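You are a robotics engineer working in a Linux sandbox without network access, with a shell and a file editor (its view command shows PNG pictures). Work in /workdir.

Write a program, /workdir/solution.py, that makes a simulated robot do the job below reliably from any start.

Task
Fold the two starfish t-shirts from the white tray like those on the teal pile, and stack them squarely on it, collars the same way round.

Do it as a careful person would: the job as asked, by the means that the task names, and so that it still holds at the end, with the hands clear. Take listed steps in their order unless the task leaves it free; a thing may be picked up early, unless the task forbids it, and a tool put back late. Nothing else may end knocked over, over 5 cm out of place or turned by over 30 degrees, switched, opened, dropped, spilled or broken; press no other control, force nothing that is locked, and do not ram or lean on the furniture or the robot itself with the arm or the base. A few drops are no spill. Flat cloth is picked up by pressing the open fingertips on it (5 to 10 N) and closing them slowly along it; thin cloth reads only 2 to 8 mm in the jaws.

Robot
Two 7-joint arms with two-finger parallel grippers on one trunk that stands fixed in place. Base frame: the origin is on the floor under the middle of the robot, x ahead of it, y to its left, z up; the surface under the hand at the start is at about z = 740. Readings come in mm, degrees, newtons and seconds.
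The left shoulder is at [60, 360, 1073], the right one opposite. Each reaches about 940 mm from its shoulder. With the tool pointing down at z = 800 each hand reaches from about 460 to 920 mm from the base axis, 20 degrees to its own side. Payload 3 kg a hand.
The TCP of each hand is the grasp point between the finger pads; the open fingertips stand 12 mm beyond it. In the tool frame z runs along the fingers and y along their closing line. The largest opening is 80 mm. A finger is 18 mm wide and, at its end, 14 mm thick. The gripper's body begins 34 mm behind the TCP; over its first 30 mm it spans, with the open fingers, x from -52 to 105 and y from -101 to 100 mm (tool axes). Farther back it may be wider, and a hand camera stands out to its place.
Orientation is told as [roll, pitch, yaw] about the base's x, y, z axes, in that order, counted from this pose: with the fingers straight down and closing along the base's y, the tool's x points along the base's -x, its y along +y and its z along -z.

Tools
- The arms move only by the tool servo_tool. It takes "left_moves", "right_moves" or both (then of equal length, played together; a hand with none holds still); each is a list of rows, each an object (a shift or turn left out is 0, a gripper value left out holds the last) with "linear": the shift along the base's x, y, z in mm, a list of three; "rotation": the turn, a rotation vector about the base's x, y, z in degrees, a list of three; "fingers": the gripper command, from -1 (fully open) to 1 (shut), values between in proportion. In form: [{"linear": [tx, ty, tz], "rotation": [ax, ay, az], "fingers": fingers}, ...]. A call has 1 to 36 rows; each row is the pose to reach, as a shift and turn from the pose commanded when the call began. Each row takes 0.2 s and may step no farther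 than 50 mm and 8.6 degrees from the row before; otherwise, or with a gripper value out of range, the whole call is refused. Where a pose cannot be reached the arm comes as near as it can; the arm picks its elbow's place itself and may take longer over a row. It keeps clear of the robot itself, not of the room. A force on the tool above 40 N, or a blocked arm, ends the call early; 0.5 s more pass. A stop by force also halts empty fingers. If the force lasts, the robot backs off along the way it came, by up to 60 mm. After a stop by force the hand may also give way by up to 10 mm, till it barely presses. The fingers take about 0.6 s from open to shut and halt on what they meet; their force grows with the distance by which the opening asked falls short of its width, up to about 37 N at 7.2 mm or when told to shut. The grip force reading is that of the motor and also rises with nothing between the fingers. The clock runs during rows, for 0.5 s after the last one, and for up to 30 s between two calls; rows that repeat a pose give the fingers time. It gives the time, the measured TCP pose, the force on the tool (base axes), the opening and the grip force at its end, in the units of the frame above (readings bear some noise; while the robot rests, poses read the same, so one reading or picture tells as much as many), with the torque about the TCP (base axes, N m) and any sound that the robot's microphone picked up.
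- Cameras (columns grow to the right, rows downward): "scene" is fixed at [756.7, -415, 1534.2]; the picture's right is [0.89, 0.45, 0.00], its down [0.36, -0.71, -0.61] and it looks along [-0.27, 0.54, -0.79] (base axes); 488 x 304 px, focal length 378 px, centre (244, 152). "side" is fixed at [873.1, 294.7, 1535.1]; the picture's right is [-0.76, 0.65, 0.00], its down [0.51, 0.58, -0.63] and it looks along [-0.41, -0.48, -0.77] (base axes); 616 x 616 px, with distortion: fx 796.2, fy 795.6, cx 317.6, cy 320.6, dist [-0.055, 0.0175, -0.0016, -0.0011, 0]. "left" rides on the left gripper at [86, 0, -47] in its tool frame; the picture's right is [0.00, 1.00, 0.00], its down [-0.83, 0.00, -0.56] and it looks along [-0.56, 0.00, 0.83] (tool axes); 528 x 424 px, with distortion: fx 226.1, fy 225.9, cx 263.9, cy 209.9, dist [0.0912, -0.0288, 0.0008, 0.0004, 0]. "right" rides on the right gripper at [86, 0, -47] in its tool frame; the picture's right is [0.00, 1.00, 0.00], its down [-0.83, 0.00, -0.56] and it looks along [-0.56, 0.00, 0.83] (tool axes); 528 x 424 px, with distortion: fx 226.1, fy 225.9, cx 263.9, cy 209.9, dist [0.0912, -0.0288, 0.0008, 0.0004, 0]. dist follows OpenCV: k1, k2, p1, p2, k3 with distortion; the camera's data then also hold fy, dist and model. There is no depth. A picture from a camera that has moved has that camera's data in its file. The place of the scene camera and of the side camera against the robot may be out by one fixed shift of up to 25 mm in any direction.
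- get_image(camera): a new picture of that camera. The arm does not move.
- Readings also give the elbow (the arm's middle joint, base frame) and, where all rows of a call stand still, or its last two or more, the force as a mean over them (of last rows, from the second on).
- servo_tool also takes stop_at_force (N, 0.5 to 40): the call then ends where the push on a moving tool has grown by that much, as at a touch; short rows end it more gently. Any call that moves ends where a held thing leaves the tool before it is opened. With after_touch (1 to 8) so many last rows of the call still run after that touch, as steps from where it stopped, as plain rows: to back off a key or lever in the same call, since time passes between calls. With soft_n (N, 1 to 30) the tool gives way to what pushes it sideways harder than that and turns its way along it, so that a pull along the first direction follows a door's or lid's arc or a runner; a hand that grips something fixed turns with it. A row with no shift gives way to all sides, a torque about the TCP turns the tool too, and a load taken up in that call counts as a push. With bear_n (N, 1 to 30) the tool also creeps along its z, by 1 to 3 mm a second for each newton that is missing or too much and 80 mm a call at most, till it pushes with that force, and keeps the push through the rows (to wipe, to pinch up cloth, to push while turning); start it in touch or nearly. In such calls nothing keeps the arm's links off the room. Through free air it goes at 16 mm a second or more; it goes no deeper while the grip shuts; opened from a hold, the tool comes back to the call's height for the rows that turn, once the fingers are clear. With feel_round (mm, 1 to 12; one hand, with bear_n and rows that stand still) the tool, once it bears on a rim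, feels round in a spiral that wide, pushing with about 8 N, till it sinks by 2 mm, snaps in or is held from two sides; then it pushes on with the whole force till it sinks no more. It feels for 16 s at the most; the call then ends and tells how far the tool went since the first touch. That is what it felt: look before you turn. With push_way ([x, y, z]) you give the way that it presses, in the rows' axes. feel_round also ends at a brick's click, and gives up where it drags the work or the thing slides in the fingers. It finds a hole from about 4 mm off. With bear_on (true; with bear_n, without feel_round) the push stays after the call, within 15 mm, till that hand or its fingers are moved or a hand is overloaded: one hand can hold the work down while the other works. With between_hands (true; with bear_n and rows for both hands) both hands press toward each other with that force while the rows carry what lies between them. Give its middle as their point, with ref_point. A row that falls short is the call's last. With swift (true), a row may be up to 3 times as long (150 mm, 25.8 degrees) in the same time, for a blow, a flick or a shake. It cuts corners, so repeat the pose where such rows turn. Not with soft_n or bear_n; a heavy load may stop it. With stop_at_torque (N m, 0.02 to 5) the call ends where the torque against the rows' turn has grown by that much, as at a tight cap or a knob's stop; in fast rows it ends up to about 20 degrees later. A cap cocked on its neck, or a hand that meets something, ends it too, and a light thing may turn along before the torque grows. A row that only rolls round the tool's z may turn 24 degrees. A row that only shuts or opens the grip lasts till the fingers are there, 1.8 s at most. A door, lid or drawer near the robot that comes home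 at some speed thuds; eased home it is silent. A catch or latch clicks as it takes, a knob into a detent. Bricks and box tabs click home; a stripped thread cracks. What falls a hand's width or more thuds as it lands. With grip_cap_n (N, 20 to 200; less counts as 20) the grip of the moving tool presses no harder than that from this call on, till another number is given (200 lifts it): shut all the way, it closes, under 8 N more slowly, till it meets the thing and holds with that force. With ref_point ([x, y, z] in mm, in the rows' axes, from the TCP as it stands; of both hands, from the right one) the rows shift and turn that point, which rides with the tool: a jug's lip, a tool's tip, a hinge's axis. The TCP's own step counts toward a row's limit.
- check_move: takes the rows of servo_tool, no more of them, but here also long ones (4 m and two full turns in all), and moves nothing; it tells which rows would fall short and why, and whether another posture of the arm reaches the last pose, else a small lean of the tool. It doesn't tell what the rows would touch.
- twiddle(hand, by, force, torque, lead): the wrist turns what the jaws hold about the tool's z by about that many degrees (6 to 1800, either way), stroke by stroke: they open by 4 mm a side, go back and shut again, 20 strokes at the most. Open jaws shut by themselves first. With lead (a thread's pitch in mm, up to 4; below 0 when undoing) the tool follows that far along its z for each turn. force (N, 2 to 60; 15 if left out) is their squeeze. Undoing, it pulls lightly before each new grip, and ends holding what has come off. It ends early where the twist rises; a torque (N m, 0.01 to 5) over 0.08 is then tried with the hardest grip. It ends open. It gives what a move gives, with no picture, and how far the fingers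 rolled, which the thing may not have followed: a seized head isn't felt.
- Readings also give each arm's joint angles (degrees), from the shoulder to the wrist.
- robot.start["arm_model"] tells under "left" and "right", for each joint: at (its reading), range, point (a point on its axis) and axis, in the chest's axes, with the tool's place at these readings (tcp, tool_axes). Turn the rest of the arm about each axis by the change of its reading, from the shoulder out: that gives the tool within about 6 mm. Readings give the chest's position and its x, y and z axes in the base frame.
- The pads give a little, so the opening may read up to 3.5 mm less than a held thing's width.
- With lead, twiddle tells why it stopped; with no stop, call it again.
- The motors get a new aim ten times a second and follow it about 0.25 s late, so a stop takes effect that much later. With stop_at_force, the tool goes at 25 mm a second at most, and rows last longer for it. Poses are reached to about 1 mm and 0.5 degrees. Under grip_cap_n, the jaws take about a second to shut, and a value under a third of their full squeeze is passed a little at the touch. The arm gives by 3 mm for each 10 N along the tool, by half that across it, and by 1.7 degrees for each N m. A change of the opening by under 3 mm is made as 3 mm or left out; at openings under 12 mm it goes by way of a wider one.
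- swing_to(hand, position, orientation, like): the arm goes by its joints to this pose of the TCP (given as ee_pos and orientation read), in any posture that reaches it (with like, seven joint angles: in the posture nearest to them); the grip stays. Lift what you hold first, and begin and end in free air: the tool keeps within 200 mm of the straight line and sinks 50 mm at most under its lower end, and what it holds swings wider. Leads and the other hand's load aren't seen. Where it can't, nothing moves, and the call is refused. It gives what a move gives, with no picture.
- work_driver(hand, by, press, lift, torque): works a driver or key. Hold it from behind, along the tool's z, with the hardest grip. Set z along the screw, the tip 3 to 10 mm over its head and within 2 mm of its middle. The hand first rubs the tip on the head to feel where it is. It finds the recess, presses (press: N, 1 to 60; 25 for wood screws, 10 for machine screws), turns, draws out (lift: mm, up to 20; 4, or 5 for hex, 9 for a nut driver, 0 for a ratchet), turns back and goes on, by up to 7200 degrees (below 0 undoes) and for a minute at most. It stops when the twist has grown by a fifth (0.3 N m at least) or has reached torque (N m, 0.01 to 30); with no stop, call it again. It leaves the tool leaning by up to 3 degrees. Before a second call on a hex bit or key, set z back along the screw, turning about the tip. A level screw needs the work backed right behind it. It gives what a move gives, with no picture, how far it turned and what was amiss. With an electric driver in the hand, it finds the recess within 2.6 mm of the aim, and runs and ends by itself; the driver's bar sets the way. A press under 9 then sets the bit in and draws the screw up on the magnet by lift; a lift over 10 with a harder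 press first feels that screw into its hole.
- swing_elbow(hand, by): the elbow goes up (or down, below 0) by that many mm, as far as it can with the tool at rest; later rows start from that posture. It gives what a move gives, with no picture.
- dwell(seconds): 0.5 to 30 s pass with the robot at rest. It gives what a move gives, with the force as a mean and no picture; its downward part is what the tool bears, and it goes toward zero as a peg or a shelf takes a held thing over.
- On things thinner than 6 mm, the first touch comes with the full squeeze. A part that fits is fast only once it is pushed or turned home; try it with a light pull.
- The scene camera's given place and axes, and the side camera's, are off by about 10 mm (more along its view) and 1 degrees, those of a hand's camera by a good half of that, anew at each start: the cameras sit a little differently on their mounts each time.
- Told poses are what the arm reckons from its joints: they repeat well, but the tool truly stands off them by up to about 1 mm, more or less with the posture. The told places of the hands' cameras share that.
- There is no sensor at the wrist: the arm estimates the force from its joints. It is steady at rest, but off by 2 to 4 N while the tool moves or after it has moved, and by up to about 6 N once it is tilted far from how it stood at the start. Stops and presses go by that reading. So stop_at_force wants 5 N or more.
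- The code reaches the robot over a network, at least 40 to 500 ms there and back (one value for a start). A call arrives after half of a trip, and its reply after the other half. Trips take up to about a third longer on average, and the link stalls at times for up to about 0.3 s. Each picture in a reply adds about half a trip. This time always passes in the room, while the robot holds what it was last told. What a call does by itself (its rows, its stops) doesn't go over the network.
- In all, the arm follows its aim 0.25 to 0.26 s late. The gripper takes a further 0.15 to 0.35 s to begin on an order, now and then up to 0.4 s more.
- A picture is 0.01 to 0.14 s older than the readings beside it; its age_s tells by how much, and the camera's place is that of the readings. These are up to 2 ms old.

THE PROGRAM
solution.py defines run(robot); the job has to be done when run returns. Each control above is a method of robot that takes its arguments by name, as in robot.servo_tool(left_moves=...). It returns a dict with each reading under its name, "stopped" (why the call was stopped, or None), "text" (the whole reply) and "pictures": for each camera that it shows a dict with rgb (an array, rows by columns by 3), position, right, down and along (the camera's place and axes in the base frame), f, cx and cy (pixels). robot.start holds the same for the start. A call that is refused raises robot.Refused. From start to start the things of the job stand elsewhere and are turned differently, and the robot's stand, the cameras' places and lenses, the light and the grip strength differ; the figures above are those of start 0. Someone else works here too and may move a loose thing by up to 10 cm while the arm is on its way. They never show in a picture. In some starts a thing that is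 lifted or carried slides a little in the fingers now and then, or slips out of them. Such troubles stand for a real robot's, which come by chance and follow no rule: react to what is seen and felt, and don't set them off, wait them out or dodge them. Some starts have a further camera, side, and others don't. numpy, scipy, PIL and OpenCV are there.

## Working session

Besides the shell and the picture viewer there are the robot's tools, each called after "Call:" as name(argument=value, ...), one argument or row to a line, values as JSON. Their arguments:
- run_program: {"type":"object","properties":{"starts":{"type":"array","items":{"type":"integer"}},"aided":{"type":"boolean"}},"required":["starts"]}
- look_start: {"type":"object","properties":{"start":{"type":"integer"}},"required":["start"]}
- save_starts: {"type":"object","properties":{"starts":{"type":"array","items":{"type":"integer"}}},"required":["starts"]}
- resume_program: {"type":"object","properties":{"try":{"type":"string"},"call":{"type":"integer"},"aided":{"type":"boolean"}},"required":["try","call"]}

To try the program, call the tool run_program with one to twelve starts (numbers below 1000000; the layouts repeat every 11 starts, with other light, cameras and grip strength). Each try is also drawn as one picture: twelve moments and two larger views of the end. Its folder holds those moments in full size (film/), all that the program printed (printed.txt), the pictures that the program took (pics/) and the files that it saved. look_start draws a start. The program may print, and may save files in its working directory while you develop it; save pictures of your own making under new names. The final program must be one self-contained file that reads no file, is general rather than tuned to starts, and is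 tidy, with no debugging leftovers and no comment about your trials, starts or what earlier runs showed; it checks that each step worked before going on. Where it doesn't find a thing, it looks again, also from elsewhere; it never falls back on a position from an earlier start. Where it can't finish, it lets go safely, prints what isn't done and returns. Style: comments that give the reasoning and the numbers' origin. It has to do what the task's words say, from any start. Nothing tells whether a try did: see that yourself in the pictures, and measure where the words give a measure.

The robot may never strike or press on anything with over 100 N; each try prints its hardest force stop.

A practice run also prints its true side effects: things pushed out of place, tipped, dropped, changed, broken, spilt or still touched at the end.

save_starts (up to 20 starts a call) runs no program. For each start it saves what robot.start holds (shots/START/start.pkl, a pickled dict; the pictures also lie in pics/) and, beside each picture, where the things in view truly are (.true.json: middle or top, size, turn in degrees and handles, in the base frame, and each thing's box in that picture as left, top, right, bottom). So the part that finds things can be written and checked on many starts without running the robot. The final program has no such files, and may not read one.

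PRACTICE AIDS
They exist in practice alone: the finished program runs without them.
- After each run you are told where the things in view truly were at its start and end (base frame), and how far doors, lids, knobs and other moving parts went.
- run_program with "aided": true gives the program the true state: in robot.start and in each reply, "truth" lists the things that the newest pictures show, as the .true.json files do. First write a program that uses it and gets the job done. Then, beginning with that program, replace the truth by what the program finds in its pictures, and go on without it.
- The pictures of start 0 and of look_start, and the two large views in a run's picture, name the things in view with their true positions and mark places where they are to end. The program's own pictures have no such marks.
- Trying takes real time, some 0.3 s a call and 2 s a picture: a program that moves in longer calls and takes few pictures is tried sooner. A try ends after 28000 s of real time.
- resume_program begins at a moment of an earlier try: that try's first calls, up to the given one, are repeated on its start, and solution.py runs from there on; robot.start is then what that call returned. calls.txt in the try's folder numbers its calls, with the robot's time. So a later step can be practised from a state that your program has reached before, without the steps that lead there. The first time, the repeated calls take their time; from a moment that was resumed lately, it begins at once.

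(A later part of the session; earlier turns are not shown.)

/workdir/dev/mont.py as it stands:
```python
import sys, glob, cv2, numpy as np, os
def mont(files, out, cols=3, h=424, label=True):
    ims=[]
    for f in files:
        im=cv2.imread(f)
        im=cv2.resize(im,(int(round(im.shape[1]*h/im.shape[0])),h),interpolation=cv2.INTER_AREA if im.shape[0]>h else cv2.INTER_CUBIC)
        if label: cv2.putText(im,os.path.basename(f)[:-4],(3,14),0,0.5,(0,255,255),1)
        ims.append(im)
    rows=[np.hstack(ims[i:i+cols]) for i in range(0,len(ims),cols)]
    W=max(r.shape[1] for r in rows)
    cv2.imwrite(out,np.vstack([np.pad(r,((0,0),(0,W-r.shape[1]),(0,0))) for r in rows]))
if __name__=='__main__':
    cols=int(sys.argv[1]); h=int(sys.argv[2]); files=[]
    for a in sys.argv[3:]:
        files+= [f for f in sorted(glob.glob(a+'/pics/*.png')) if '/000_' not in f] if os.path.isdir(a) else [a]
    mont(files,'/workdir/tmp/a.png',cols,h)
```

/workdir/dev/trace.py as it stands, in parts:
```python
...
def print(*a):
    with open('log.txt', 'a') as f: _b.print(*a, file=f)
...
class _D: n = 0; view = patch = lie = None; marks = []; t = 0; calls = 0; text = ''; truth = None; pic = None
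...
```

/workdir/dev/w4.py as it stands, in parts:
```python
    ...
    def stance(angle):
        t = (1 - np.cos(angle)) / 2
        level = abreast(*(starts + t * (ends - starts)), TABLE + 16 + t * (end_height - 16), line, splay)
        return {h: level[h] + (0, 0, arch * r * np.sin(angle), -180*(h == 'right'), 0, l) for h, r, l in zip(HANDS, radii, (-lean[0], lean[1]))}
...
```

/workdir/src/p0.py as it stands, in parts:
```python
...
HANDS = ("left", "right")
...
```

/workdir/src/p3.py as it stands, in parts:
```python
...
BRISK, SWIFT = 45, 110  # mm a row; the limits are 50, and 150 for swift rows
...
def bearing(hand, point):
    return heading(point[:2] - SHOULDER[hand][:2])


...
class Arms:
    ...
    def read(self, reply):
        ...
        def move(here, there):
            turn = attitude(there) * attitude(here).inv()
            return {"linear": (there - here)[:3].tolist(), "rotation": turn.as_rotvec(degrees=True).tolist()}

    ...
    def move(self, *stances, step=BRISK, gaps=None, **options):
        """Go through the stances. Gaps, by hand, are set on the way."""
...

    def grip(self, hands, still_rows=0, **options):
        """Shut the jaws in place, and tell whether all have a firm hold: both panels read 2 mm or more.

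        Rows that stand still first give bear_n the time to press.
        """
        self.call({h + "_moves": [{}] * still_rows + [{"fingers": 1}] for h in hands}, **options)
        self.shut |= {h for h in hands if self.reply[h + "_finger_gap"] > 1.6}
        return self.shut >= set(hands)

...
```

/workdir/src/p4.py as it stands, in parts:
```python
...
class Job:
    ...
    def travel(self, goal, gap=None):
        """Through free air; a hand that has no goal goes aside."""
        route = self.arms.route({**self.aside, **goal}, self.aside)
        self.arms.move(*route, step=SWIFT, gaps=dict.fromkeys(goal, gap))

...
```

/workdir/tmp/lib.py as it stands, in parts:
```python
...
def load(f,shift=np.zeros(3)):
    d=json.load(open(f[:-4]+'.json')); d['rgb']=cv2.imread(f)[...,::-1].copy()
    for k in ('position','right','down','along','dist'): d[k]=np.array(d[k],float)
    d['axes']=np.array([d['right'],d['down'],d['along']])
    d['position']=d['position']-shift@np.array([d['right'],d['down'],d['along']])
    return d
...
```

```bash
cd /workdir; cat src/p2.py dev/trace.py dev/w6.py dev/build.sh
```

```text
# ---------------------------------------------------------------- the shirt's pattern

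# Half the outline of a shirt lying flat, as (across, up from the hem): hem, armpit, cuff,
# sleeve tip, top of the sleeve, neck and collar.
HALF_OUTLINE = np.array([(145, 0), (145, 224), (186, 219), (227, 290), (155, 339), (58, 373), (46, 383), (15, 370)], float)
OUTLINE = np.vstack([HALF_OUTLINE, HALF_OUTLINE[::-1] * (-1, 1)])
CENTRE, STARFISH = np.array([0.0, 206.0]), np.array([0.0, 240.0])
# Where the left ones are pinched: 15 mm inside, so that both panels come between the fingers.
PINCH_AT = {"shoulder": (135, 330), "hem": (130, 16), "sleeve": (207, 285)}
CORNER_WAY = {"hem": (1, -1), "sleeve": (1, 0.3)}
EDGE_POINTS = np.vstack([np.linspace(a, b, int(distance(a, b) / 6) + 1, endpoint=False)
                         for a, b in zip(OUTLINE, np.roll(OUTLINE, -1, 0))])


def landmark(name, side):
    return np.array(PINCH_AT[name], float) * (side, 1)


class Fold:
    """A straight crease in the pattern: what lies beyond it is turned over."""

    def __init__(self, angle=0.0, offset=400.0):  # by default, no crease
        self.angle, self.offset, self.normal = angle, offset, way(angle)

    def beyond(self, points):
        return (points - CENTRE) @ self.normal - self.offset

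    def apply(self, points):
        return points - 2 * np.maximum(self.beyond(points), 0)[..., None] * self.normal

    def parts(self):
        """Outlines of the part that stays and of the part that is turned over."""
        over = self.beyond(EDGE_POINTS) > 0
        return EDGE_POINTS[~over], self.apply(EDGE_POINTS[over])


def drawn(polygons, middle, cell, size):
    image = np.zeros((size, size), np.uint8)
    for polygon in polygons:
        if len(polygon) > 2:
            corners = ((polygon - middle) / cell + (size - 1) / 2)[:, ::-1]
            cv2.fillPoly(image, [np.rint(corners * 16).astype(np.int32)], 1, shift=4)
    return image


def grid(cell, size):
    return (np.moveaxis(np.indices((size, size)), 0, -1) - (size - 1) / 2) * cell


class Lie:
    """How a shirt lies: the pattern in a frame, with at most one crease. Ripples shrink it a little."""

    def __init__(self, patch, frame, fold):
        self.patch, self.frame, self.fold = patch, frame, fold
        self.creased = fold.beyond(OUTLINE).max() > 0
        model = drawn(fold.parts(), CENTRE, 5, 132) > 0
        # Drawing widens the model by half a cell, so the silhouette is widened alike.
        real = patch.depth(frame.world(CENTRE + grid(5, 132))) > -2.5
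        self.overlap = (model & real).sum() / max((model | real).sum(), patch.area / (5 * frame.scale) ** 2)
        # Shrinking or a crease will always fit a little better, so each has to earn its place.
        self.merit = self.overlap - 5 * (frame.scale - 0.99) ** 2 - 0.02 * self.creased

    def refined(self):
        """The best fit near this one."""
        def lie(x):
            origin = x[:2] - Frame((0, 0), x[2], x[3] / 100).world(CENTRE)
            return Lie(self.patch, Frame(origin, x[2], x[3] / 100), Fold(*x[4:]))

        start = [*self.frame.world(CENTRE), self.frame.angle, 100 * self.frame.scale]
        start += [self.fold.angle, self.fold.offset] * int(self.creased)
        return lie(climb(lambda x: lie(x).merit, start, (10, 10, 4, -3, 4, 10)[:len(start)]))

    def place(self, point):
        return self.frame.world(self.fold.apply(np.asarray(point, float)))

    def stray(self, around, radius):
        """How far the real outline strays from the pattern's around a point of the pattern."""
        near = EDGE_POINTS[np.linalg.norm(EDGE_POINTS - around, axis=1) < radius]
        return np.percentile(np.abs(self.patch.depth(self.place(near))), 80)

    def pinch_point(self, name, side):
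        """Where to take this corner. A hem or a sleeve is taken at the real corner nearby."""
        point = landmark(name, side)
        if name == "shoulder":
            return self.patch.inset(self.place(point), 15)
        outward = self.place(point + 5 * unit(CORNER_WAY[name]) * (side, 1)) - self.place(point)
        return self.patch.tip(unit(outward), self.place(point))[0]

    def exposure(self, name, side):
        """2 if this corner lies free, 1 if it is on the outline but overlaps the rest, else 0."""
        point = landmark(name, side)
        # A shoulder will do with its sleeve tucked in, so it is judged toward the neck.
        # Where the whole shirt lies open, a corner that is drawn out or tucked in can't be mistaken.
        if self.stray(point - (30 * side, -10) if name == "shoulder" else point, 42) > (18 if self.creased else 30):
            return 0
        other = self.fold.parts()[int(self.fold.beyond(point) < 0)].astype(np.float32)
        overlaps = len(other) > 2 and cv2.pointPolygonTest(other, tuple(self.fold.apply(point)), True) > -12
        return 1 if overlaps else 2

    def is_flat(self):
        """Whether the outline is the pattern's all round. A puckered sleeve does least harm."""
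        limits = [((50, 375), 25, 13), (PINCH_AT["shoulder"], 60, 15), (PINCH_AT["hem"], 60, 11), (PINCH_AT["sleeve"], 60, 21)]
        return self.overlap > 0.95 and all(self.stray((side * across, along), radius) < limit
                                           for (across, along), radius, limit in limits for side in (1, -1))

    def print_up(self):
        """Whether the part that isn't turned over lies print up. Creased shapes may hide the print."""
        near = np.linalg.norm(self.patch.print_points - self.place(STARFISH), axis=1) < 90
        showing = near.sum() * CELL ** 2 > 150
        return showing != (self.fold.beyond(STARFISH) > 0)


class Matcher:
    """Finds how a shirt lies by comparing its silhouette with every once-folded pattern."""

    def __init__(self):
        # Creases that turn over more than half are the same shapes seen from the other side.
        folds = [Fold(a, o) for a in range(0, 360, 6) for o in range(0, 250, 14)]
        self.folds = [Fold()] + [f for f in folds if f.beyond(OUTLINE).max() > 25]
        self.middles = [CENTRE + grid(10, 66)[drawn(f.parts(), CENTRE, 10, 66) > 0].mean(0) for f in self.folds]
        self.shapes = np.array([drawn(f.parts(), m, 10, 60).ravel() for f, m in zip(self.folds, self.middles)], np.float32)

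    def match(self, patch):
        # With the centroids laid together, only the turn and the crease are left to try.
        angles, scale = np.arange(0, 360, 5), 0.97
        real = [patch.depth(Frame(patch.middle, a, scale).world(grid(10, 60))).ravel() > -5 for a in angles]
        real = np.array(real, np.float32)
        common = self.shapes @ real.T
        overlap = common / (self.shapes.sum(1)[:, None] + real.sum(1) - common)
        guesses = [(0, overlap[0].argmax())]
        for _ in range(6):
            guesses.append(np.unravel_index(overlap.argmax(), overlap.shape))
            overlap[:, np.abs(wrap(angles - angles[guesses[-1][1]])) < 18] = 0
        lies = []
        for k, a in guesses:
            origin = patch.middle - Frame((0, 0), angles[a], scale).world(self.middles[k])
            lies.append(Lie(patch, Frame(origin, angles[a], scale), self.folds[k]).refined())
        return max(lies, key=lambda lie: lie.merit)




# ======== development only
import sys as _sys, time as _time
import pickle as _pickle, builtins as _b, os as _os
LIMIT, REAL = 1500, 7200
START = int(_os.getcwd().split('start')[-1]) if 'start' in _os.getcwd() else 0
_T0 = _time.time()
def print(*a):
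    with open('log.txt', 'a') as f: _b.print(*a, file=f)
def dbg_draw(view, patch=None, lie=None, marks=(), box=(200, 1000, -700, 200), text=''):
    im = np.clip(view.rgb*130, 0, 255).astype(np.uint8)[..., ::-1].copy()
    px = lambda P: np.rint(((np.asarray(P, float) - CORNER)/CELL)[..., ::-1]).astype(np.int32)
    if patch is not None:
        for p in px(patch.points[patch.depth(patch.points) < 2]): im[p[1], p[0]] = (255, 255, 255)
    if lie is not None:
        for part, c in zip(lie.fold.parts(), ((0, 255, 0), (0, 200, 255))):
            if len(part) > 2: cv2.polylines(im, [px(lie.frame.world(part))], True, c, 1)
        for n in PINCH_AT:
            for s in (1, -1):
                cv2.circle(im, tuple(px(lie.pinch_point(n, s) if lie.exposure(n, s) else lie.place(landmark(n, s)))), 3, [(0, 0, 255), (0, 200, 255), (0, 255, 0)][lie.exposure(n, s)], -1)
        text += f' {lie.overlap:.3f} s={lie.frame.scale:.2f} up={int(lie.print_up())}'
    if patch is not None: text += f' a={patch.area/1000:.0f}'
    for m in marks: cv2.drawMarker(im, tuple(px(m)), (255, 0, 255), cv2.MARKER_CROSS, 11, 2)
    a, b = px([box[0], box[2]]), px([box[1], box[3]])
    im = im[max(a[1], 0):b[1], max(a[0], 0):b[0]].copy()
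    cv2.putText(im, text, (3, 12), 0, .42, (0, 255, 255), 1)
    return im
class _D: n = 0; view = patch = lie = None; marks = []; t = 0; calls = 0; text = ''; truth = None; pic = None
def _flush():
    if _D.patch is not None:
        m = _D.patch.middle; x = max(200, min(m[0] - 300, 440)); y = m[1] - 300
        cv2.imwrite(f'v{_D.n:03d}.png', dbg_draw(_D.view, _D.patch, _D.lie, _D.marks, (x, x + 600, y, y + 600), _D.text))
def _who():
    f = _sys._getframe(2); names = []
    while f and len(names) < 2:
        if f.f_code.co_name not in ('move', 'call', 'travel', 'look', 'search', '<lambda>', 'grip', 'release', 'persist', '_call', '_wrap'): names.append(f.f_code.co_name)
        f = f.f_back
    return '/'.join(names[::-1])
_tv = TopView.__init__
def _ti(self, picture, height):
    _D.pic, _D.plane = picture, height; _tv(self, picture, height)
TopView.__init__ = _ti
_patch = TopView.patch
def _p(self, colour, *a):
    p = _patch(self, colour, *a)
    if p is not None:
        _D.n += 1; _D.view, _D.patch, _D.lie, _D.marks, _D.text = self, p, None, [], f'{_D.n} t={_D.t:.0f}'; _flush()
        o = next((o for o in _D.truth or [] if o['name'].startswith(colour + ' t-')), None)
        print(f'  VIEW {_D.n} {colour} area={p.area/1000:.0f} at {p.middle.round()} cut={p.cut_off}', o and f"open={o['lies_open']} top={o['top_z']}")
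        _pickle.dump(dict(pic=_D.pic, truth=_D.truth, colour=colour, args=a, t=_D.t, call=_D.calls, plane=_D.plane), open(f'v{_D.n:03d}.pkl', 'wb'))
    return p
TopView.patch = _p
_match = Matcher.match
def _m(self, patch):
    l = _match(self, patch); _D.lie = l; _flush()
    print(f'  LIE ov={l.overlap:.3f} s={l.frame.scale:.2f} up={l.print_up()} at {l.frame.world(CENTRE).round()} ang={l.frame.angle:.0f} fold={l.fold.angle:.0f},{l.fold.offset:.0f}', {n: (l.exposure(n, 1), l.exposure(n, -1)) for n in PINCH_AT})
    return l
Matcher.match = _m
_flat = Lie.is_flat
def _r(l):
    ok = _flat(l)
    print(f'  FLAT {ok} ov={l.overlap:.3f} s={l.frame.scale:.3f} at {l.frame.world(CENTRE).round()} ang={l.frame.angle:.0f}', [round(float(l.stray(landmark(n, s), 60))) for s in (1, -1) for n in PINCH_AT], [round(float(l.stray((50*s, 375), 25))) for s in (1, -1)])
    return ok
Lie.is_flat = _r
_body = Job.body_frame
def _f(self, frame, patch, hw):
    try: fr = _body(self, frame, patch, hw)
    except Setback: fr = None
    f = fr or frame
    print('  BODY', bool(fr), f.origin.round(), round(f.angle, 1), patch.sides(f, np.linspace(25, 325, 7)).round().astype(int).T.tolist(), 'top', round(f.local(patch.points)[:, 1].max()))
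    return _body(self, frame, patch, hw)
Job.body_frame = _f
_hang = Job.stretch_and_lay
def _h(self, lay, longest):
    print('  LAY depth', lay.depth, 'line', lay.line); return _hang(self, lay, longest)
Job.stretch_and_lay = _h
_pk = Packet.__init__
def _k(self, patch):
    _pk(self, patch); print(f'  PACKET at {self.frame.origin.round()} ang={self.frame.angle:.1f} {self.width:.0f}x{self.length:.0f} fill={self.fill:.3f} over={self.overhang:.0f} printed={self.printed}')
Packet.__init__ = _k
_tray = Job.tray_in
def _t(self, p):
    t = _tray(self, p); print('  TRAY', t and (t.origin.round(), round(t.angle, 1), round(t.scale, 3)), 'shift', self.camera_shift.round(1), 'edge', self.edge, 'work', self.work); return t
Job.tray_in = _t
_can = Arms.can
def _c(self, st):
    ok = _can(self, st); print('  CAN', ok, round(clearance(self.plan(st, SWIFT))), '' if ok else getattr(_D, 'check', '')); _D.check = ''; return ok
Arms.can = _c
_pinch = Job.pinch
def _pi(self, stance, *a, **k):
    _D.marks += [p[:2] for p in stance.values()]; _flush(); return _pinch(self, stance, *a, **k)
Job.pinch = _pi
class _Spy:
    def __init__(s, r): s.r = r; s.start = r.start; s.Refused = r.Refused; s.t = r.start['time_s']
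    def check_move(s, **k):
        rep = s.r.check_move(**k); _D.calls += 1; _D.check = rep['text'][:170]; return rep
    def get_image(s, **k):
        rep = s.r.get_image(**k); _D.calls += 1
        _D.truth = rep.get('truth')
        for o in rep.get('truth') or []:
            if 'own_corners' in o and o['centre'][2] > 785: print('  T', o['name'], o['centre'], o['own_corners'], o['neck'], o['top_z'])
            elif 'teal' in o['name']: print('  T teal', o['centre'], o['yaw'])
        return rep
    def servo_tool(s, **k):
        if _D.t > LIMIT or _time.time() - _T0 > REAL: raise SystemExit('time limit')
        t = _time.time(); rep = s.r.servo_tool(**k); _D.calls += 1; _D.t = rep['time_s']
        hs = [h for h in HANDS if h + '_moves' in k]
        print(f"{_D.calls:3d} {_who():28s} n={len(k[hs[0] + '_moves']):2d} t={_D.t:5.1f} dt={_D.t - s.t:.1f} real={_time.time() - t:.0f}",
              *[f"|{h[0]} {np.round(rep[h + '_ee_pos']).astype(int).tolist()} F={np.round(rep[h + '_wrist_force']).astype(int).tolist()} g={rep[h + '_finger_gap']}" for h in hs])
        s.t = _D.t
        extra = [l[:200] for l in rep['text'].split('\n') if not any(l.startswith(x) for x in ('time_s', 'left_', 'right_', 'chest', 'left joints', 'right joints')) and 'as much as was asked' not in l and l.strip()]
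        if extra: print('     >>', extra)
        return rep
_run = run
def run(robot):
    try: _run(_Spy(robot))
    except SystemExit as e: print(e)
    _b.print('end', _D.t, round(_time.time() - _T0))
REAL = 3000
Job.is_neat = lambda self, p: True
def side_shots(self, c, name, z=TABLE + 170):
    self.travel({'right': pose(c + (0, -190), z, 90, (0, 8))}, gap=80)
    cv2.imwrite(name + '.png', self.picture()['rgb'][..., ::-1])
def _do(self):
    L = open('/workdir/runs/023_start%d/log.txt' % START).read()
    import re
    m = re.findall(r'shift \[(.*?)\] edge (\S+) work \[(.*?)\]', L)[5]
    self.camera_shift, self.edge, self.work = np.array(m[0].split(), float), float(m[1]), np.array(m[2].split(), float)
    print(m)
    self.folded.add('blue'); self.spots['blue'] = self.work - (75, 0)
    self.fold_and_stack('blue')
    side_shots(self, self.pile.origin, 'side0')
    self.slide_pile(PILE_ASIDE)
    self.slide_pile(PILE_AT_HAND)
    self.slide_pile(self.pile_home)
Job.do = _do
#!/bin/bash
cd /workdir; cat src/p0.py src/p1.py src/p2.py src/p3.py src/p4.py "$@" > solution.py; python3 -m py_compile solution.py && wc -l solution.py
```

```bash
cd /workdir; tail -16 runs/024_start44/calls.txt | cut -c1-400; python3 dev/mont.py 2 500 runs/024_start44/v001.png runs/024_start44/v002.png; python3 - <<'E'
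import pickle
s=pickle.load(open('shots/0/start.pkl','rb'))
for j in s['arm_model']['right']['joints'] if 'joints' in s['arm_model']['right'] else [s['arm_model']['right']]: print(j)
E
cat dev/kin.py
```

```text
97 217.2 s servo_tool
98 218.7 s servo_tool
99 220.1 s servo_tool
100 222.8 s servo_tool
101 223.1 s get_image
102 226.0 s servo_tool
103 227.1 s servo_tool
104 230.3 s servo_tool
105 238.1 s servo_tool
106 239.9 s servo_tool
107 241.7 s servo_tool
108 243.7 s servo_tool
109 243.9 s get_image
110 247.3 s servo_tool
111 249.2 s servo_tool
112 250.1 s servo_tool
{'at': [6.22, -17.57, 7.95, 137.85, 2.77, 59.6, 12.4], 'range': [[-164.0, 164.0], [-99.0, 99.0], [-164.0, 164.0], [6.0, 174.0], [-164.0, 164.0], [-33.0, 179.0], [-209.0, 119.0]], 'point': [[60.0, -360.0, 0.0], [60.0, -360.0, 0.0], [-34.8, -370.3, 301.3], [41.4, -350.5, 325.9], [404.7, -266.6, 202.6], [404.7, -266.6, 202.6], [490.6, -247.7, 95.6]], 'axis': [[0.0, 0.0, 1.0], [-0.1083, 0.9941, 0.0], [-0.3001, -0.0327, 0.9533], [-0.2384, 0.9703, -0.0418], [0.8423, 0.1851, -0.5062], [-0.2147, 0.9767, 0.0], [-0.0003, -0.0001, -1.0]], 'slides': [False, False, False, False, False, False, False], 'tcp': [490.6, -247.7, -4.4], 'tool_axes': [[-1.0, 0.0, 0.0003], [0.0, 1.0, -0.0001], [-0.0003, -0.0001, -1.0]]}
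def arm_capsules(hand, p, R):
    """(start, end, radius) of the links, with the elbow above the line shoulder-wrist"""
    S = SHOULDER[hand]; z = R[:, 2]
    top = p - 207*z
    out = top - S; out = unit(out - (out @ z)*z)
    W = top - 88*out
    d = min(np.linalg.norm(W - S), 719.); u = unit(W - S)
    a = (327**2 - 393**2 + d*d)/(2*d)
    E = S + a*u + np.sqrt(max(327**2 - a*a, 0))*unit(np.array([0, 0, 1.]) - u[2]*u)
    T = lambda x, y, zz: p + R @ np.array([x, y, zz], float)
    side = np.cross(z, out)
    return [(S - [0, 0, 330], S, 85), (S, E, 85), (E, W, 75), (W - 45*side, W + 45*side, 70), (top - 20*z, T(0, 0, -120), 55),
            (T(0, -70, -65), T(0, 70, -65), 35), (T(-20, 0, -70), T(82, 0, -55), 32), (T(0, -20, 0), T(0, 20, 0), 15)]
def seg_gap(A, B):
    t = np.linspace(0, 1, 9)[:, None]
    best = 1e9
    for a0, a1, ra in A:
        P = a0 + t*(a1 - a0)
        for b0, b1, rb in B:
            d = b1 - b0; s = np.clip((P - b0) @ d/(d @ d), 0, 1)
            best = min(best, np.linalg.norm(P - b0 - s[:, None]*d, axis=1).min() - ra - rb)
    return best
def clearance(pl, Rl, pr, Rr):
    return seg_gap(arm_capsules('left', pl, Rl), arm_capsules('right', pr, Rr))
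```

View /workdir/tmp/a.png

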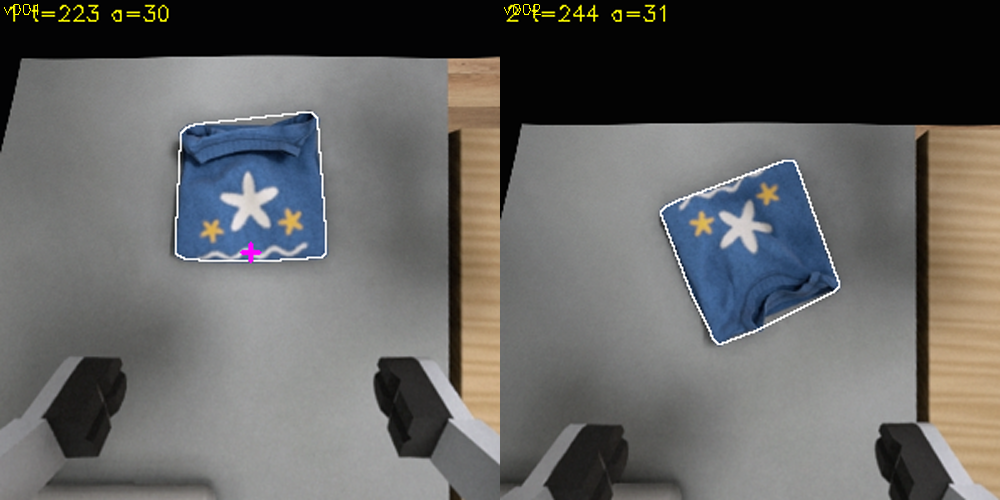

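```bash
cd /workdir; python3 - <<'E'
s=open('dev/trace.py').read()
s=s.replace("""g={rep[h + '_finger_gap']}" for h in hs])""","""g={rep[h + '_finger_gap']} J={np.round(rep[h + '_joint angles']).astype(int).tolist()}" for h in hs])""")
s=s.replace("""    def servo_tool(s, **k):""","""    def swing_to(s, **k):
        rep = s.r.swing_to(**k); _D.calls += 1; _D.t = rep['time_s']; h = k['hand']
        print(f"{_D.calls:3d} SWING t={_D.t:5.1f} dt={_D.t - s.t:.1f}", np.round(rep[h + '_ee_pos']).astype(int).tolist(), np.round(rep[h + '_joint angles']).astype(int).tolist(), rep['stopped']); s.t = _D.t
        return rep
    def servo_tool(s, **k):""")
open('dev/trace.py','w').write(s)
E
dev/build.sh dev/trace.py dev/w6.py; grep -h "at its end" runs/02[0-3]*/log.txt | sed 's/.*(row [0-9]*: //' | cut -c1-40 | sort | uniq -c | sort -rn | head; ls runs/024_start44/pics | head
```

```text
1286 solution.py
      3 joint 1 at its end (1 is at the shoulder
      1 joint 7 at its end (1 is at the shoulder
      1 joint 1, 2 at its end (1 is at the shoul
130_right.json
130_right.png
140_right.json
140_right.png
```

Call:
resume_program(
  try="023_start44",
  call=99,
  aided=true,
)

```text
start 44: the program ran to its end; ended at 250 s after 13 calls; force stops 0; side effects: none; picture: runs/025_start44/film.png
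truly, at the start (base frame, mm): orange t-shirt middle [366.0, -182.0, 780.0], its own corners (two of the hem, then the upper outer ends) [[451.0, -178.0, 751.0], [374.0, -150.0, 746.0], [308.0, -102.0, 747.0], [383.0, -265.0, 751.0]], the middle of its top edge [281.0, -203.0, 755.0], 19% lying open; blue t-shirt middle [805.0, -101.0, 770.0], its own corners (two of the hem, then the upper outer ends) [[844.0, -67.0, 742.0], [849.0, -128.0, 741.0], [840.0, -174.0, 741.0], [767.0, -81.0, 741.0]], the middle of its top edge [834.0, -152.0, 768.0], 20% lying open; t-shirt tray middle [452.0, -193.0, 762.0], turned -102.0 degrees; blue gift tray middle [608.0, 340.0, 755.0], turned -90.0 degrees
truly, at the end (base frame, mm): orange t-shirt middle [876.0, -340.0, 776.0], its own corners (two of the hem, then the upper outer ends) [[901.0, -428.0, 750.0], [914.0, -345.0, 746.0], [942.0, -262.0, 748.0], [800.0, -379.0, 750.0]], the middle of its top edge [839.0, -264.0, 754.0], 19% lying open; blue t-shirt middle [506.0, -166.0, 753.0], its own corners (two of the hem, then the upper outer ends) [[562.0, -124.0, 751.0], [586.0, -168.0, 749.0], [518.0, -145.0, 759.0], [518.0, -174.0, 752.0]], the middle of its top edge [557.0, -142.0, 764.0], 26% lying open; folded teal t-shirt middle [480.0, -884.0, 770.0], turned -74.0 degrees; folded teal t-shirt middle [481.0, -878.0, 750.0], turned -75.0 degrees
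end 249.5 114
```

```bash
cd /workdir; grep -o "^ *[0-9]* [a-z_/]* \|r \[.*" runs/025_start44/log.txt | cut -c1-160; grep -B3 "joint 1.* at its end" runs/02[0-3]*/log.txt | cut -c1-230
```

```text
  1 find_packet/find 
r [497, -202, 991] F=[-1, -2, -2] g=80.0 J=[-83, -41, 90, 121, 40, 88, -14]
  
  
  3 fold_and_stack/turn_round 
r [502, -206, 855] F=[0, -2, -1] g=44.0 J=[-98, -30, 118, 133, 40, 53, -101]
  4 _pi/pinch 
r [503, -207, 775] F=[0, -2, 0] g=44.0 J=[-108, -40, 130, 130, 51, 48, -108]
  5 _pi/pinch 
r [499, -207, 757] F=[-1, -1, 7] g=3.5 J=[-109, -42, 132, 130, 53, 46, -109]
  6 fold_and_stack/turn_round 
r [438, -184, 762] F=[0, -2, 0] g=3.4 J=[-93, -37, 134, 144, 98, 20, 23]
  7 turn_round/put_down 
r [438, -184, 762] F=[0, -2, 0] g=45.3 J=[-93, -37, 134, 144, 98, 20, 23]
  8 turn_round/put_down 
r [409, -195, 882] F=[1, -1, -1] g=45.3 J=[-42, -21, 80, 161, 58, 20, 55]
  9 find_packet/find 
r [582, -155, 990] F=[0, -2, -2] g=80.0 J=[-111, -33, 120, 101, 31, 86, -1]
  
  
 11 find_packet/find 
r [520, -773, 1007] F=[0, -2, -2] g=80.0 J=[-164, -67, 94, 87, 46, 96, -70]
     
 12 run/let_go 
r [520, -773, 1007] F=[0, -2, -2] g=40.0 J=[-164, -67, 94, 87, 46, 96, -70]
 13 run/let_go 
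r [520, -773, 1007] F=[0, -2, -2] g=40.0 J=[-164, -67, 94, 87, 46, 96, -70]
runs/023_start41/log.txt-297 _pi/pinch                    n= 2 t=634.2 dt=0.9 real=8 |r [499, -220, 776] F=[-2, 0, 2] g=44.0
runs/023_start41/log.txt-298 _pi/pinch                    n= 7 t=637.6 dt=3.4 real=65 |r [496, -220, 763] F=[0, 1, 6] g=3.4
runs/023_start41/log.txt-299 _d/draw_onto_pile            n=32 t=643.7 dt=6.1 real=85 |r [579, -736, 762] F=[0, 0, 2] g=3.2
runs/023_start41/log.txt:     >> ['right hand out of reach, approached as far as the arm can: row 27 (row 27: joint 1, 2 at its end (1 is at the shoulder); short by 13.0 mm and 0.0 degrees)']
--
runs/023_start41/log.txt-  VIEW 41 orange area=29 at [ 560. -664.] cut=False open=0.26 top=781.0
runs/023_start41/log.txt-  PACKET at [ 560. -664.] ang=105.8 170x176 fill=0.962 over=-0 printed=True
runs/023_start41/log.txt-308 find_packet/find             n= 4 t=654.0 dt=1.4 real=2 |l [410, 112, 975] F=[-1, 0, -1] g=38.2 |r [579, -711, 1109] F=[0, 2, 0] g=80.0
runs/023_start41/log.txt:     >> ['right hand out of reach, approached as far as the arm can: row 2 (row 2: joint 1 at its end (1 is at the shoulder); short by 68.0 mm and 0.0 degrees)']
--
runs/023_start41/log.txt-  VIEW 43 orange area=29 at [ 560. -665.] cut=False open=0.26 top=781.0
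runs/023_start41/log.txt-  PACKET at [ 560. -664.] ang=105.8 169x177 fill=0.963 over=0 printed=True
runs/023_start41/log.txt-317 find_packet/find             n= 4 t=664.7 dt=2.1 real=3 |l [409, 112, 975] F=[-1, 2, -1] g=38.2 |r [573, -718, 1105] F=[1, 2, 1] g=80.0
runs/023_start41/log.txt:     >> ['right hand out of reach, approached as far as the arm can: row 2 (row 2: joint 1 at its end (1 is at the shoulder); short by 58.0 mm and 0.0 degrees)']
--
runs/023_start41/log.txt-  T blue t-shirt [437.0, -965.0, 794.0] [[534.0, -922.0, 793.0], [537.0, -974.0, 793.0], [450.0, -948.0, 798.0], [434.0, -969.0, 793.0]] [508.0, -956.0, 786.0] 824.0
runs/023_start41/log.txt-  VIEW 44 orange area=5 at [ 624. -623.] cut=True open=0.26 top=781.0
runs/023_start41/log.txt-322 fold_and_stack/find          n= 4 t=670.1 dt=1.9 real=3 |l [410, 112, 975] F=[-1, 1, 0] g=38.2 |r [695, -587, 1145] F=[0, 0, 2] g=80.0
runs/023_start41/log.txt:     >> ['right hand out of reach, approached as far as the arm can: row 4 (row 4: joint 1 at its end (1 is at the shoulder); short by 36.0 mm and 1.0 degrees)']
```

```bash
cd /workdir; python3 - <<'E'
s=open('src/p3.py').read()
s=s.replace('''    def grip(self, hands,''','''    def wound_up(self):
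        """The arms whose joints 1 and 3 have crept against each other, as they do where the upper arm stands upright."""
        return [hand for hand in HANDS if abs(self.reply[hand + "_joint angles"][2]) > 60]

    def unwind(self, hand):
        """Bring the elbow back over the line from shoulder to wrist, as the model of the arms assumes."""
        p, mirror = self.stance[hand], -1 if hand == "left" else 1
        like = [mirror * bearing(hand, p), 0, 0, 120, 0, 60, mirror * (bearing(hand, p) - p[3])]
        try:
            self.read(self.robot.swing_to(hand=hand, position=p[:3].tolist(), like=np.array(like, float).tolist(),
                                          orientation=list(self.reply[hand + "_orientation"])))
        except self.robot.Refused as refusal:
            print("The arm stays as it is:", refusal)

    def grip(self, hands,''')
open('src/p3.py','w').write(s)
s=open('src/p4.py').read()
s=s.replace('''        route = self.arms.route({**self.aside, **goal}, self.aside)
''','''        if self.arms.wound_up():
            self.arms.move(*self.arms.route(self.aside, self.aside), step=SWIFT)
            for hand in self.arms.wound_up():
                self.arms.unwind(hand)
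        route = self.arms.route({**self.aside, **goal}, self.aside)
''')
open('src/p4.py','w').write(s)
E
dev/build.sh dev/trace.py dev/w6.py
```

```text
1304 solution.py
```

Call:
resume_program(
  try="023_start44",
  call=99,
  aided=true,
)

```text
start 44: the program ran to its end; ended at 311 s after 41 calls; force stops 1, the hardest at 40 N; side effects: tee pile was pushed out of place; picture: runs/026_start44/film.png
truly, at the start (base frame, mm): orange t-shirt middle [366.0, -182.0, 780.0], its own corners (two of the hem, then the upper outer ends) [[451.0, -178.0, 751.0], [374.0, -150.0, 746.0], [308.0, -102.0, 747.0], [383.0, -265.0, 751.0]], the middle of its top edge [281.0, -203.0, 755.0], 19% lying open; blue t-shirt middle [805.0, -101.0, 770.0], its own corners (two of the hem, then the upper outer ends) [[844.0, -67.0, 742.0], [849.0, -128.0, 741.0], [840.0, -174.0, 741.0], [767.0, -81.0, 741.0]], the middle of its top edge [834.0, -152.0, 768.0], 20% lying open; t-shirt tray middle [452.0, -193.0, 762.0], turned -102.0 degrees; blue gift tray middle [608.0, 340.0, 755.0], turned -90.0 degrees
truly, at the end (base frame, mm): orange t-shirt middle [876.0, -340.0, 776.0], its own corners (two of the hem, then the upper outer ends) [[901.0, -428.0, 750.0], [914.0, -345.0, 746.0], [942.0, -262.0, 748.0], [800.0, -379.0, 750.0]], the middle of its top edge [839.0, -264.0, 754.0], 19% lying open; blue t-shirt middle [441.0, -405.0, 793.0], its own corners (two of the hem, then the upper outer ends) [[504.0, -389.0, 799.0], [517.0, -445.0, 798.0], [470.0, -395.0, 801.0], [454.0, -410.0, 793.0]], the middle of its top edge [535.0, -399.0, 782.0], 28% lying open; folded teal t-shirt middle [452.0, -404.0, 770.0], turned -91.0 degrees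; folded teal t-shirt middle [453.0, -403.0, 750.0], turned -91.0 degrees
end 310.4 326
```

```bash
cd /workdir; cut -c1-240 runs/026_start44/log.txt; python3 dev/mont.py 4 380 runs/026_start44/v00[2-9].png runs/026_start44/side0.png
```

```text
('-5.6 -0.7 -6.8', '43.0', ' 510. -202.')
  1 find_packet/find             n= 4 t=221.9 dt=1.8 real=5 |l [409, 128, 975] F=[0, 0, 1] g=38.0 J=[18, -14, 16, 150, 6, 44, -16] |r [520, -542, 1021] F=[0, -2, 0] g=38.1 J=[-90, -14, 66, 132, 16, 55, -94]
  2 SWING t=225.0 dt=3.1 [520, -541, 1021] [-23, -6, 1, 133, 0, 53, -82] None
  3 find_packet/find             n= 4 t=226.7 dt=1.7 real=2 |l [410, 129, 975] F=[0, 1, 0] g=38.0 J=[18, -14, 16, 150, 6, 44, -16] |r [496, -201, 991] F=[0, -3, 0] g=80.0 J=[-5, 4, 23, 124, 5, 74, 16]
  VIEW 1 blue area=30 at [ 427. -205.] cut=False open=0.25 top=795.0
  PACKET at [ 424. -207.] ang=-179.4 178x177 fill=0.949 over=1 printed=True
  5 fold_and_stack/turn_round    n= 5 t=229.2 dt=2.5 real=3 |l [410, 127, 975] F=[1, -1, 1] g=38.0 J=[18, -14, 16, 150, 6, 44, -16] |r [503, -206, 855] F=[0, -2, 0] g=44.0 J=[-9, 15, 26, 135, -4, 43, -70]
  6 _pi/pinch                    n= 2 t=230.5 dt=1.3 real=3 |r [503, -207, 775] F=[0, -1, -1] g=44.0 J=[-5, 27, 21, 133, -12, 34, -65]
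  7 _pi/pinch                    n= 7 t=237.5 dt=7.0 real=50 |r [498, -206, 756] F=[-1, -2, 8] g=4.3 J=[-4, 30, 20, 134, -14, 31, -64]
  8 fold_and_stack/turn_round    n=35 t=246.1 dt=8.6 real=55 |r [437, -186, 761] F=[-1, 0, 1] g=4.2 J=[14, 27, 22, 148, 67, -14, 36]
  9 turn_round/put_down          n= 1 t=248.3 dt=2.2 real=11 |r [437, -186, 760] F=[0, 0, 0] g=44.7 J=[14, 28, 23, 148, 66, -14, 36]
 10 turn_round/put_down          n= 4 t=251.2 dt=2.9 real=6 |r [409, -196, 881] F=[0, 0, 0] g=44.7 J=[62, -8, -43, 165, -30, 10, 118]
 11 find_packet/find             n= 4 t=253.8 dt=2.6 real=3 |l [410, 128, 975] F=[0, 0, 0] g=38.0 J=[18, -14, 16, 149, 5, 45, -15] |r [581, -156, 991] F=[0, -2, -2] g=79.8 J=[59, 26, -46, 102, 23, 83, 5]
  VIEW 2 blue area=31 at [ 504. -167.] cut=False open=0.26 top=793.0
  PACKET at [ 506. -166.] ang=18.2 176x182 fill=0.956 over=0 printed=True
 13 find_packet/find             n= 7 t=257.3 dt=3.5 real=3 |l [410, 129, 975] F=[0, 0, 2] g=38.0 J=[18, -14, 16, 150, 6, 44, -16] |r [514, -856, 1009] F=[-1, -3, 0] g=79.8 J=[-9, 48, -53, 73, 18, 87, -58]
  T teal [480.0, -884.0, 770.0] -74.0
  T teal [481.0, -878.0, 750.0] -75.0
  VIEW 3 teal area=30 at [ 478. -885.] cut=False None
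  PACKET at [ 479. -884.] ang=16.0 172x186 fill=0.942 over=1 printed=True
 15 fold_and_stack/slide_pile    n= 6 t=260.4 dt=3.1 real=3 |l [410, 127, 975] F=[1, 1, 0] g=38.0 J=[18, -14, 16, 149, 6, 44, -16] |r [511, -996, 930] F=[0, -1, 0] g=79.8 J=[-42, 56, -24, 57, 21, 71, -169]
 16 fold_and_stack/slide_pile    n= 4 t=262.8 dt=2.4 real=3 |r [509, -998, 755] F=[1, -1, 0] g=79.8 J=[-44, 72, -21, 52, 24, 59, -169]
 17 fold_and_stack/slide_pile    n=25 t=268.5 dt=5.7 real=10 |r [450, -471, 755] F=[0, -1, 0] g=79.8 J=[8, 24, -16, 149, 39, 10, -135]
 18 fold_and_stack/slide_pile    n= 5 t=270.3 dt=1.8 real=2 |r [451, -497, 930] F=[0, 0, -1] g=79.8 J=[23, -12, -44, 152, -13, 37, -100]
 19 find_packet/find             n= 5 t=272.8 dt=2.5 real=3 |l [410, 128, 975] F=[1, 0, 0] g=38.0 J=[18, -14, 16, 150, 5, 44, -15] |r [511, -372, 1009] F=[0, -2, -2] g=79.8 J=[24, 1, -26, 125, 0, 77, -1]
  T teal [452.0, -373.0, 770.0] -87.0
  T teal [453.0, -375.0, 750.0] -88.0
  VIEW 4 teal area=30 at [ 451. -375.] cut=False None
  PACKET at [ 452. -374.] ang=2.3 170x183 fill=0.948 over=1 printed=True
 21 find_packet/find             n= 2 t=275.2 dt=2.4 real=2 |l [410, 128, 975] F=[1, 1, 0] g=38.0 J=[18, -14, 16, 150, 6, 44, -16] |r [568, -168, 991] F=[0, -2, -2] g=79.8 J=[35, 17, -18, 106, 12, 79, 12]
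  T teal [452.0, -373.0, 770.0] -87.0
  T teal [453.0, -375.0, 750.0] -88.0
  VIEW 5 blue area=31 at [ 505. -167.] cut=False open=0.26 top=793.0
  PACKET at [ 507. -165.] ang=18.3 177x182 fill=0.958 over=0 printed=True
  CAN True 40 
 24 lay_on_pile/pinch_for        n= 6 t=278.9 dt=3.7 real=3 |l [409, -128, 835] F=[1, 1, -1] g=44.0 J=[36, 28, 17, 126, -10, 14, -13] |r [451, -250, 834] F=[0, -2, 0] g=43.7 J=[17, 7, -2, 152, 35, 25, -126]
 25 _pi/pinch                    n= 2 t=280.8 dt=1.9 real=8 |l [409, -128, 770] F=[0, 1, 1] g=44.0 J=[40, 37, 12, 123, -13, 8, -10] |r [451, -254, 770] F=[-1, -1, 0] g=43.7 J=[13, 19, 3, 148, 46, 19, -137]
 26 _pi/pinch                    n= 7 t=284.0 dt=3.2 real=25 |l [410, -132, 762] F=[0, 2, 6] g=6.0 J=[41, 38, 11, 122, -13, 8, -10] |r [450, -252, 762] F=[2, -3, 6] g=4.7 J=[13, 21, 4, 148, 48, 17, -138]
 27 fold_and_stack/lay_on_pile   n=16 t=288.2 dt=4.2 real=28 |l [561, -303, 981] F=[0, 1, 0] g=5.9 J=[39, 56, 23, 53, -12, 59, -32] |r [566, -436, 982] F=[-1, -1, -1] g=4.5 J=[3, 2, -15, 129, 18, 54, -116]
 28 fold_and_stack/lay_on_pile   n= 9 t=290.7 dt=2.5 real=24 |l [365, -312, 806] F=[2, 0, 1] g=5.9 J=[48, 51, 20, 90, -17, 30, -15] |r [370, -443, 806] F=[2, -2, 0] g=4.5 J=[1, 5, -15, 163, 43, 22, -147]
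 29 lay_on_pile/put_down         n= 1 t=292.1 dt=1.4 real=13 |l [364, -311, 806] F=[0, 0, -1] g=39.9 J=[48, 50, 20, 90, -17, 30, -15] |r [370, -443, 806] F=[0, -2, 0] g=39.5 J=[1, 5, -15, 163, 42, 22, -147]
 30 lay_on_pile/put_down         n= 3 t=293.4 dt=1.3 real=8 |l [345, -312, 905] F=[1, 2, -1] g=39.9 J=[46, 39, 23, 95, -14, 37, -14] |r [351, -444, 905] F=[0, -2, -1] g=39.5 J=[-5, -22, -18, 169, 9, 40, -121]
 31 find_packet/find             n= 5 t=296.0 dt=2.6 real=2 |l [410, 128, 975] F=[0, 0, 0] g=39.9 J=[18, -14, 16, 149, 5, 44, -16] |r [514, -375, 1032] F=[-1, -1, -2] g=79.5 J=[-11, -1, 9, 123, 0, 80, -2]
  T blue t-shirt [441.0, -374.0, 793.0] [[503.0, -353.0, 799.0], [519.0, -409.0, 799.0], [470.0, -363.0, 801.0], [455.0, -379.0, 793.0]] [534.0, -362.0, 783.0] 813.0
  T teal [452.0, -373.0, 770.0] -87.0
  T teal [453.0, -375.0, 750.0] -88.0
  VIEW 6 blue area=34 at [ 448. -374.] cut=False open=0.28 top=813.0
  PACKET at [ 448. -373.] ang=2.0 186x191 fill=0.956 over=2 printed=True
 33 _do/side_shots               n= 5 t=299.1 dt=3.1 real=3 |l [410, 128, 975] F=[1, 0, 2] g=39.9 J=[18, -14, 15, 150, 5, 44, -16] |r [452, -562, 910] F=[0, -1, -1] g=79.5 J=[-20, 0, -9, 146, 11, 39, -127]
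  T blue t-shirt [441.0, -374.0, 793.0] [[503.0, -353.0, 799.0], [519.0, -409.0, 799.0], [470.0, -363.0, 801.0], [455.0, -379.0, 793.0]] [534.0, -362.0, 783.0] 813.0
  T teal [452.0, -373.0, 770.0] -87.0
  T teal [453.0, -375.0, 750.0] -88.0
 35 find_packet/find             n= 5 t=302.1 dt=3.0 real=3 |l [410, 127, 975] F=[0, 1, 1] g=39.9 J=[18, -14, 16, 149, 5, 44, -15] |r [513, -375, 1032] F=[1, -2, -2] g=79.5 J=[-9, 0, 8, 122, -1, 80, -2]
  T blue t-shirt [441.0, -374.0, 793.0] [[503.0, -353.0, 799.0], [519.0, -409.0, 799.0], [470.0, -363.0, 801.0], [455.0, -379.0, 793.0]] [534.0, -362.0, 783.0] 813.0
  T teal [452.0, -373.0, 770.0] -87.0
  T teal [453.0, -375.0, 750.0] -88.0
  VIEW 7 blue area=34 at [ 449. -374.] cut=False open=0.28 top=813.0
  PACKET at [ 449. -374.] ang=1.9 186x189 fill=0.964 over=3 printed=True
 37 _do/slide_pile               n= 5 t=304.4 dt=2.3 real=2 |l [410, 128, 975] F=[2, 2, 0] g=39.9 J=[18, -14, 15, 150, 5, 44, -16] |r [448, -252, 930] F=[1, -2, 1] g=79.5 J=[7, 2, 24, 141, -42, 69, -34]
 38 _do/slide_pile               n= 4 t=306.0 dt=1.6 real=2 |r [448, -251, 759] F=[1, -2, 2] g=79.5 J=[8, 31, 20, 135, -60, 61, -13]
 39 _do/slide_pile               n=13 t=307.6 dt=1.6 real=7 |r [454, -300, 760] F=[0, -2, 0] g=79.5 J=[5, 29, 16, 138, -64, 58, -13]
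     >> ['stops so far: 1, the hardest at 40 N', 'stopped in row 4 (right hand): the force on the tool passed its limit at 40 N (the readings are from after the stop); the commanded pose is now the measured one']
 40 run/let_go                   n= 1 t=308.9 dt=1.3 real=2 |l [410, 128, 975] F=[0, 1, 0] g=39.9 J=[18, -14, 15, 150, 5, 44, -16] |r [454, -300, 760] F=[0, -2, 0] g=39.5 J=[5, 28, 16, 138, -64, 58, -13]
     >> ['stops so far: 1, the hardest at 40 N']
 41 run/let_go                   n= 4 t=310.4 dt=1.5 real=6 |l [410, 128, 975] F=[1, 0, 1] g=39.9 J=[18, -14, 15, 150, 5, 44, -16] |r [453, -300, 910] F=[0, -3, 0] g=39.5 J=[3, 3, 21, 144, -48, 64, -33]
     >> ['stops so far: 1, the hardest at 40 N']
Not done: stopped in row 4 (right hand): the force on the tool passed its limit at 40 N (the readings are from after the stop); the commanded pose is now the measured one
```

View /workdir/tmp/a.png

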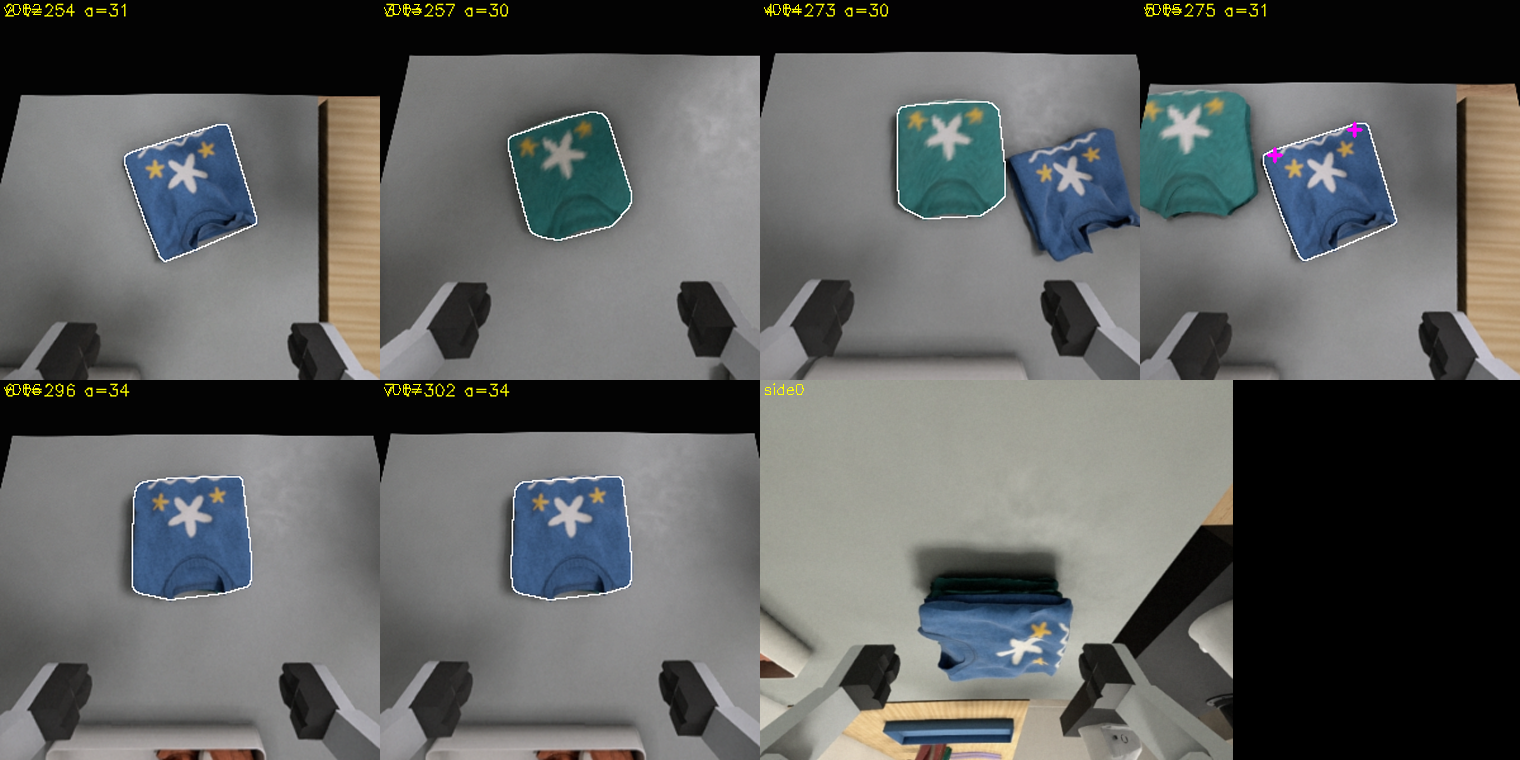

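```bash
cd /workdir; ls runs/026_start44/film; python3 dev/mont.py 3 500 $(ls runs/026_start44/film/* | tail -6)
```

```text
00_219s.png
01_230s.png
02_230s.png
03_246s.png
04_260s.png
05_260s.png
06_275s.png
07_275s.png
08_291s.png
09_308s.png
10_308s.png
11_311s.png
```

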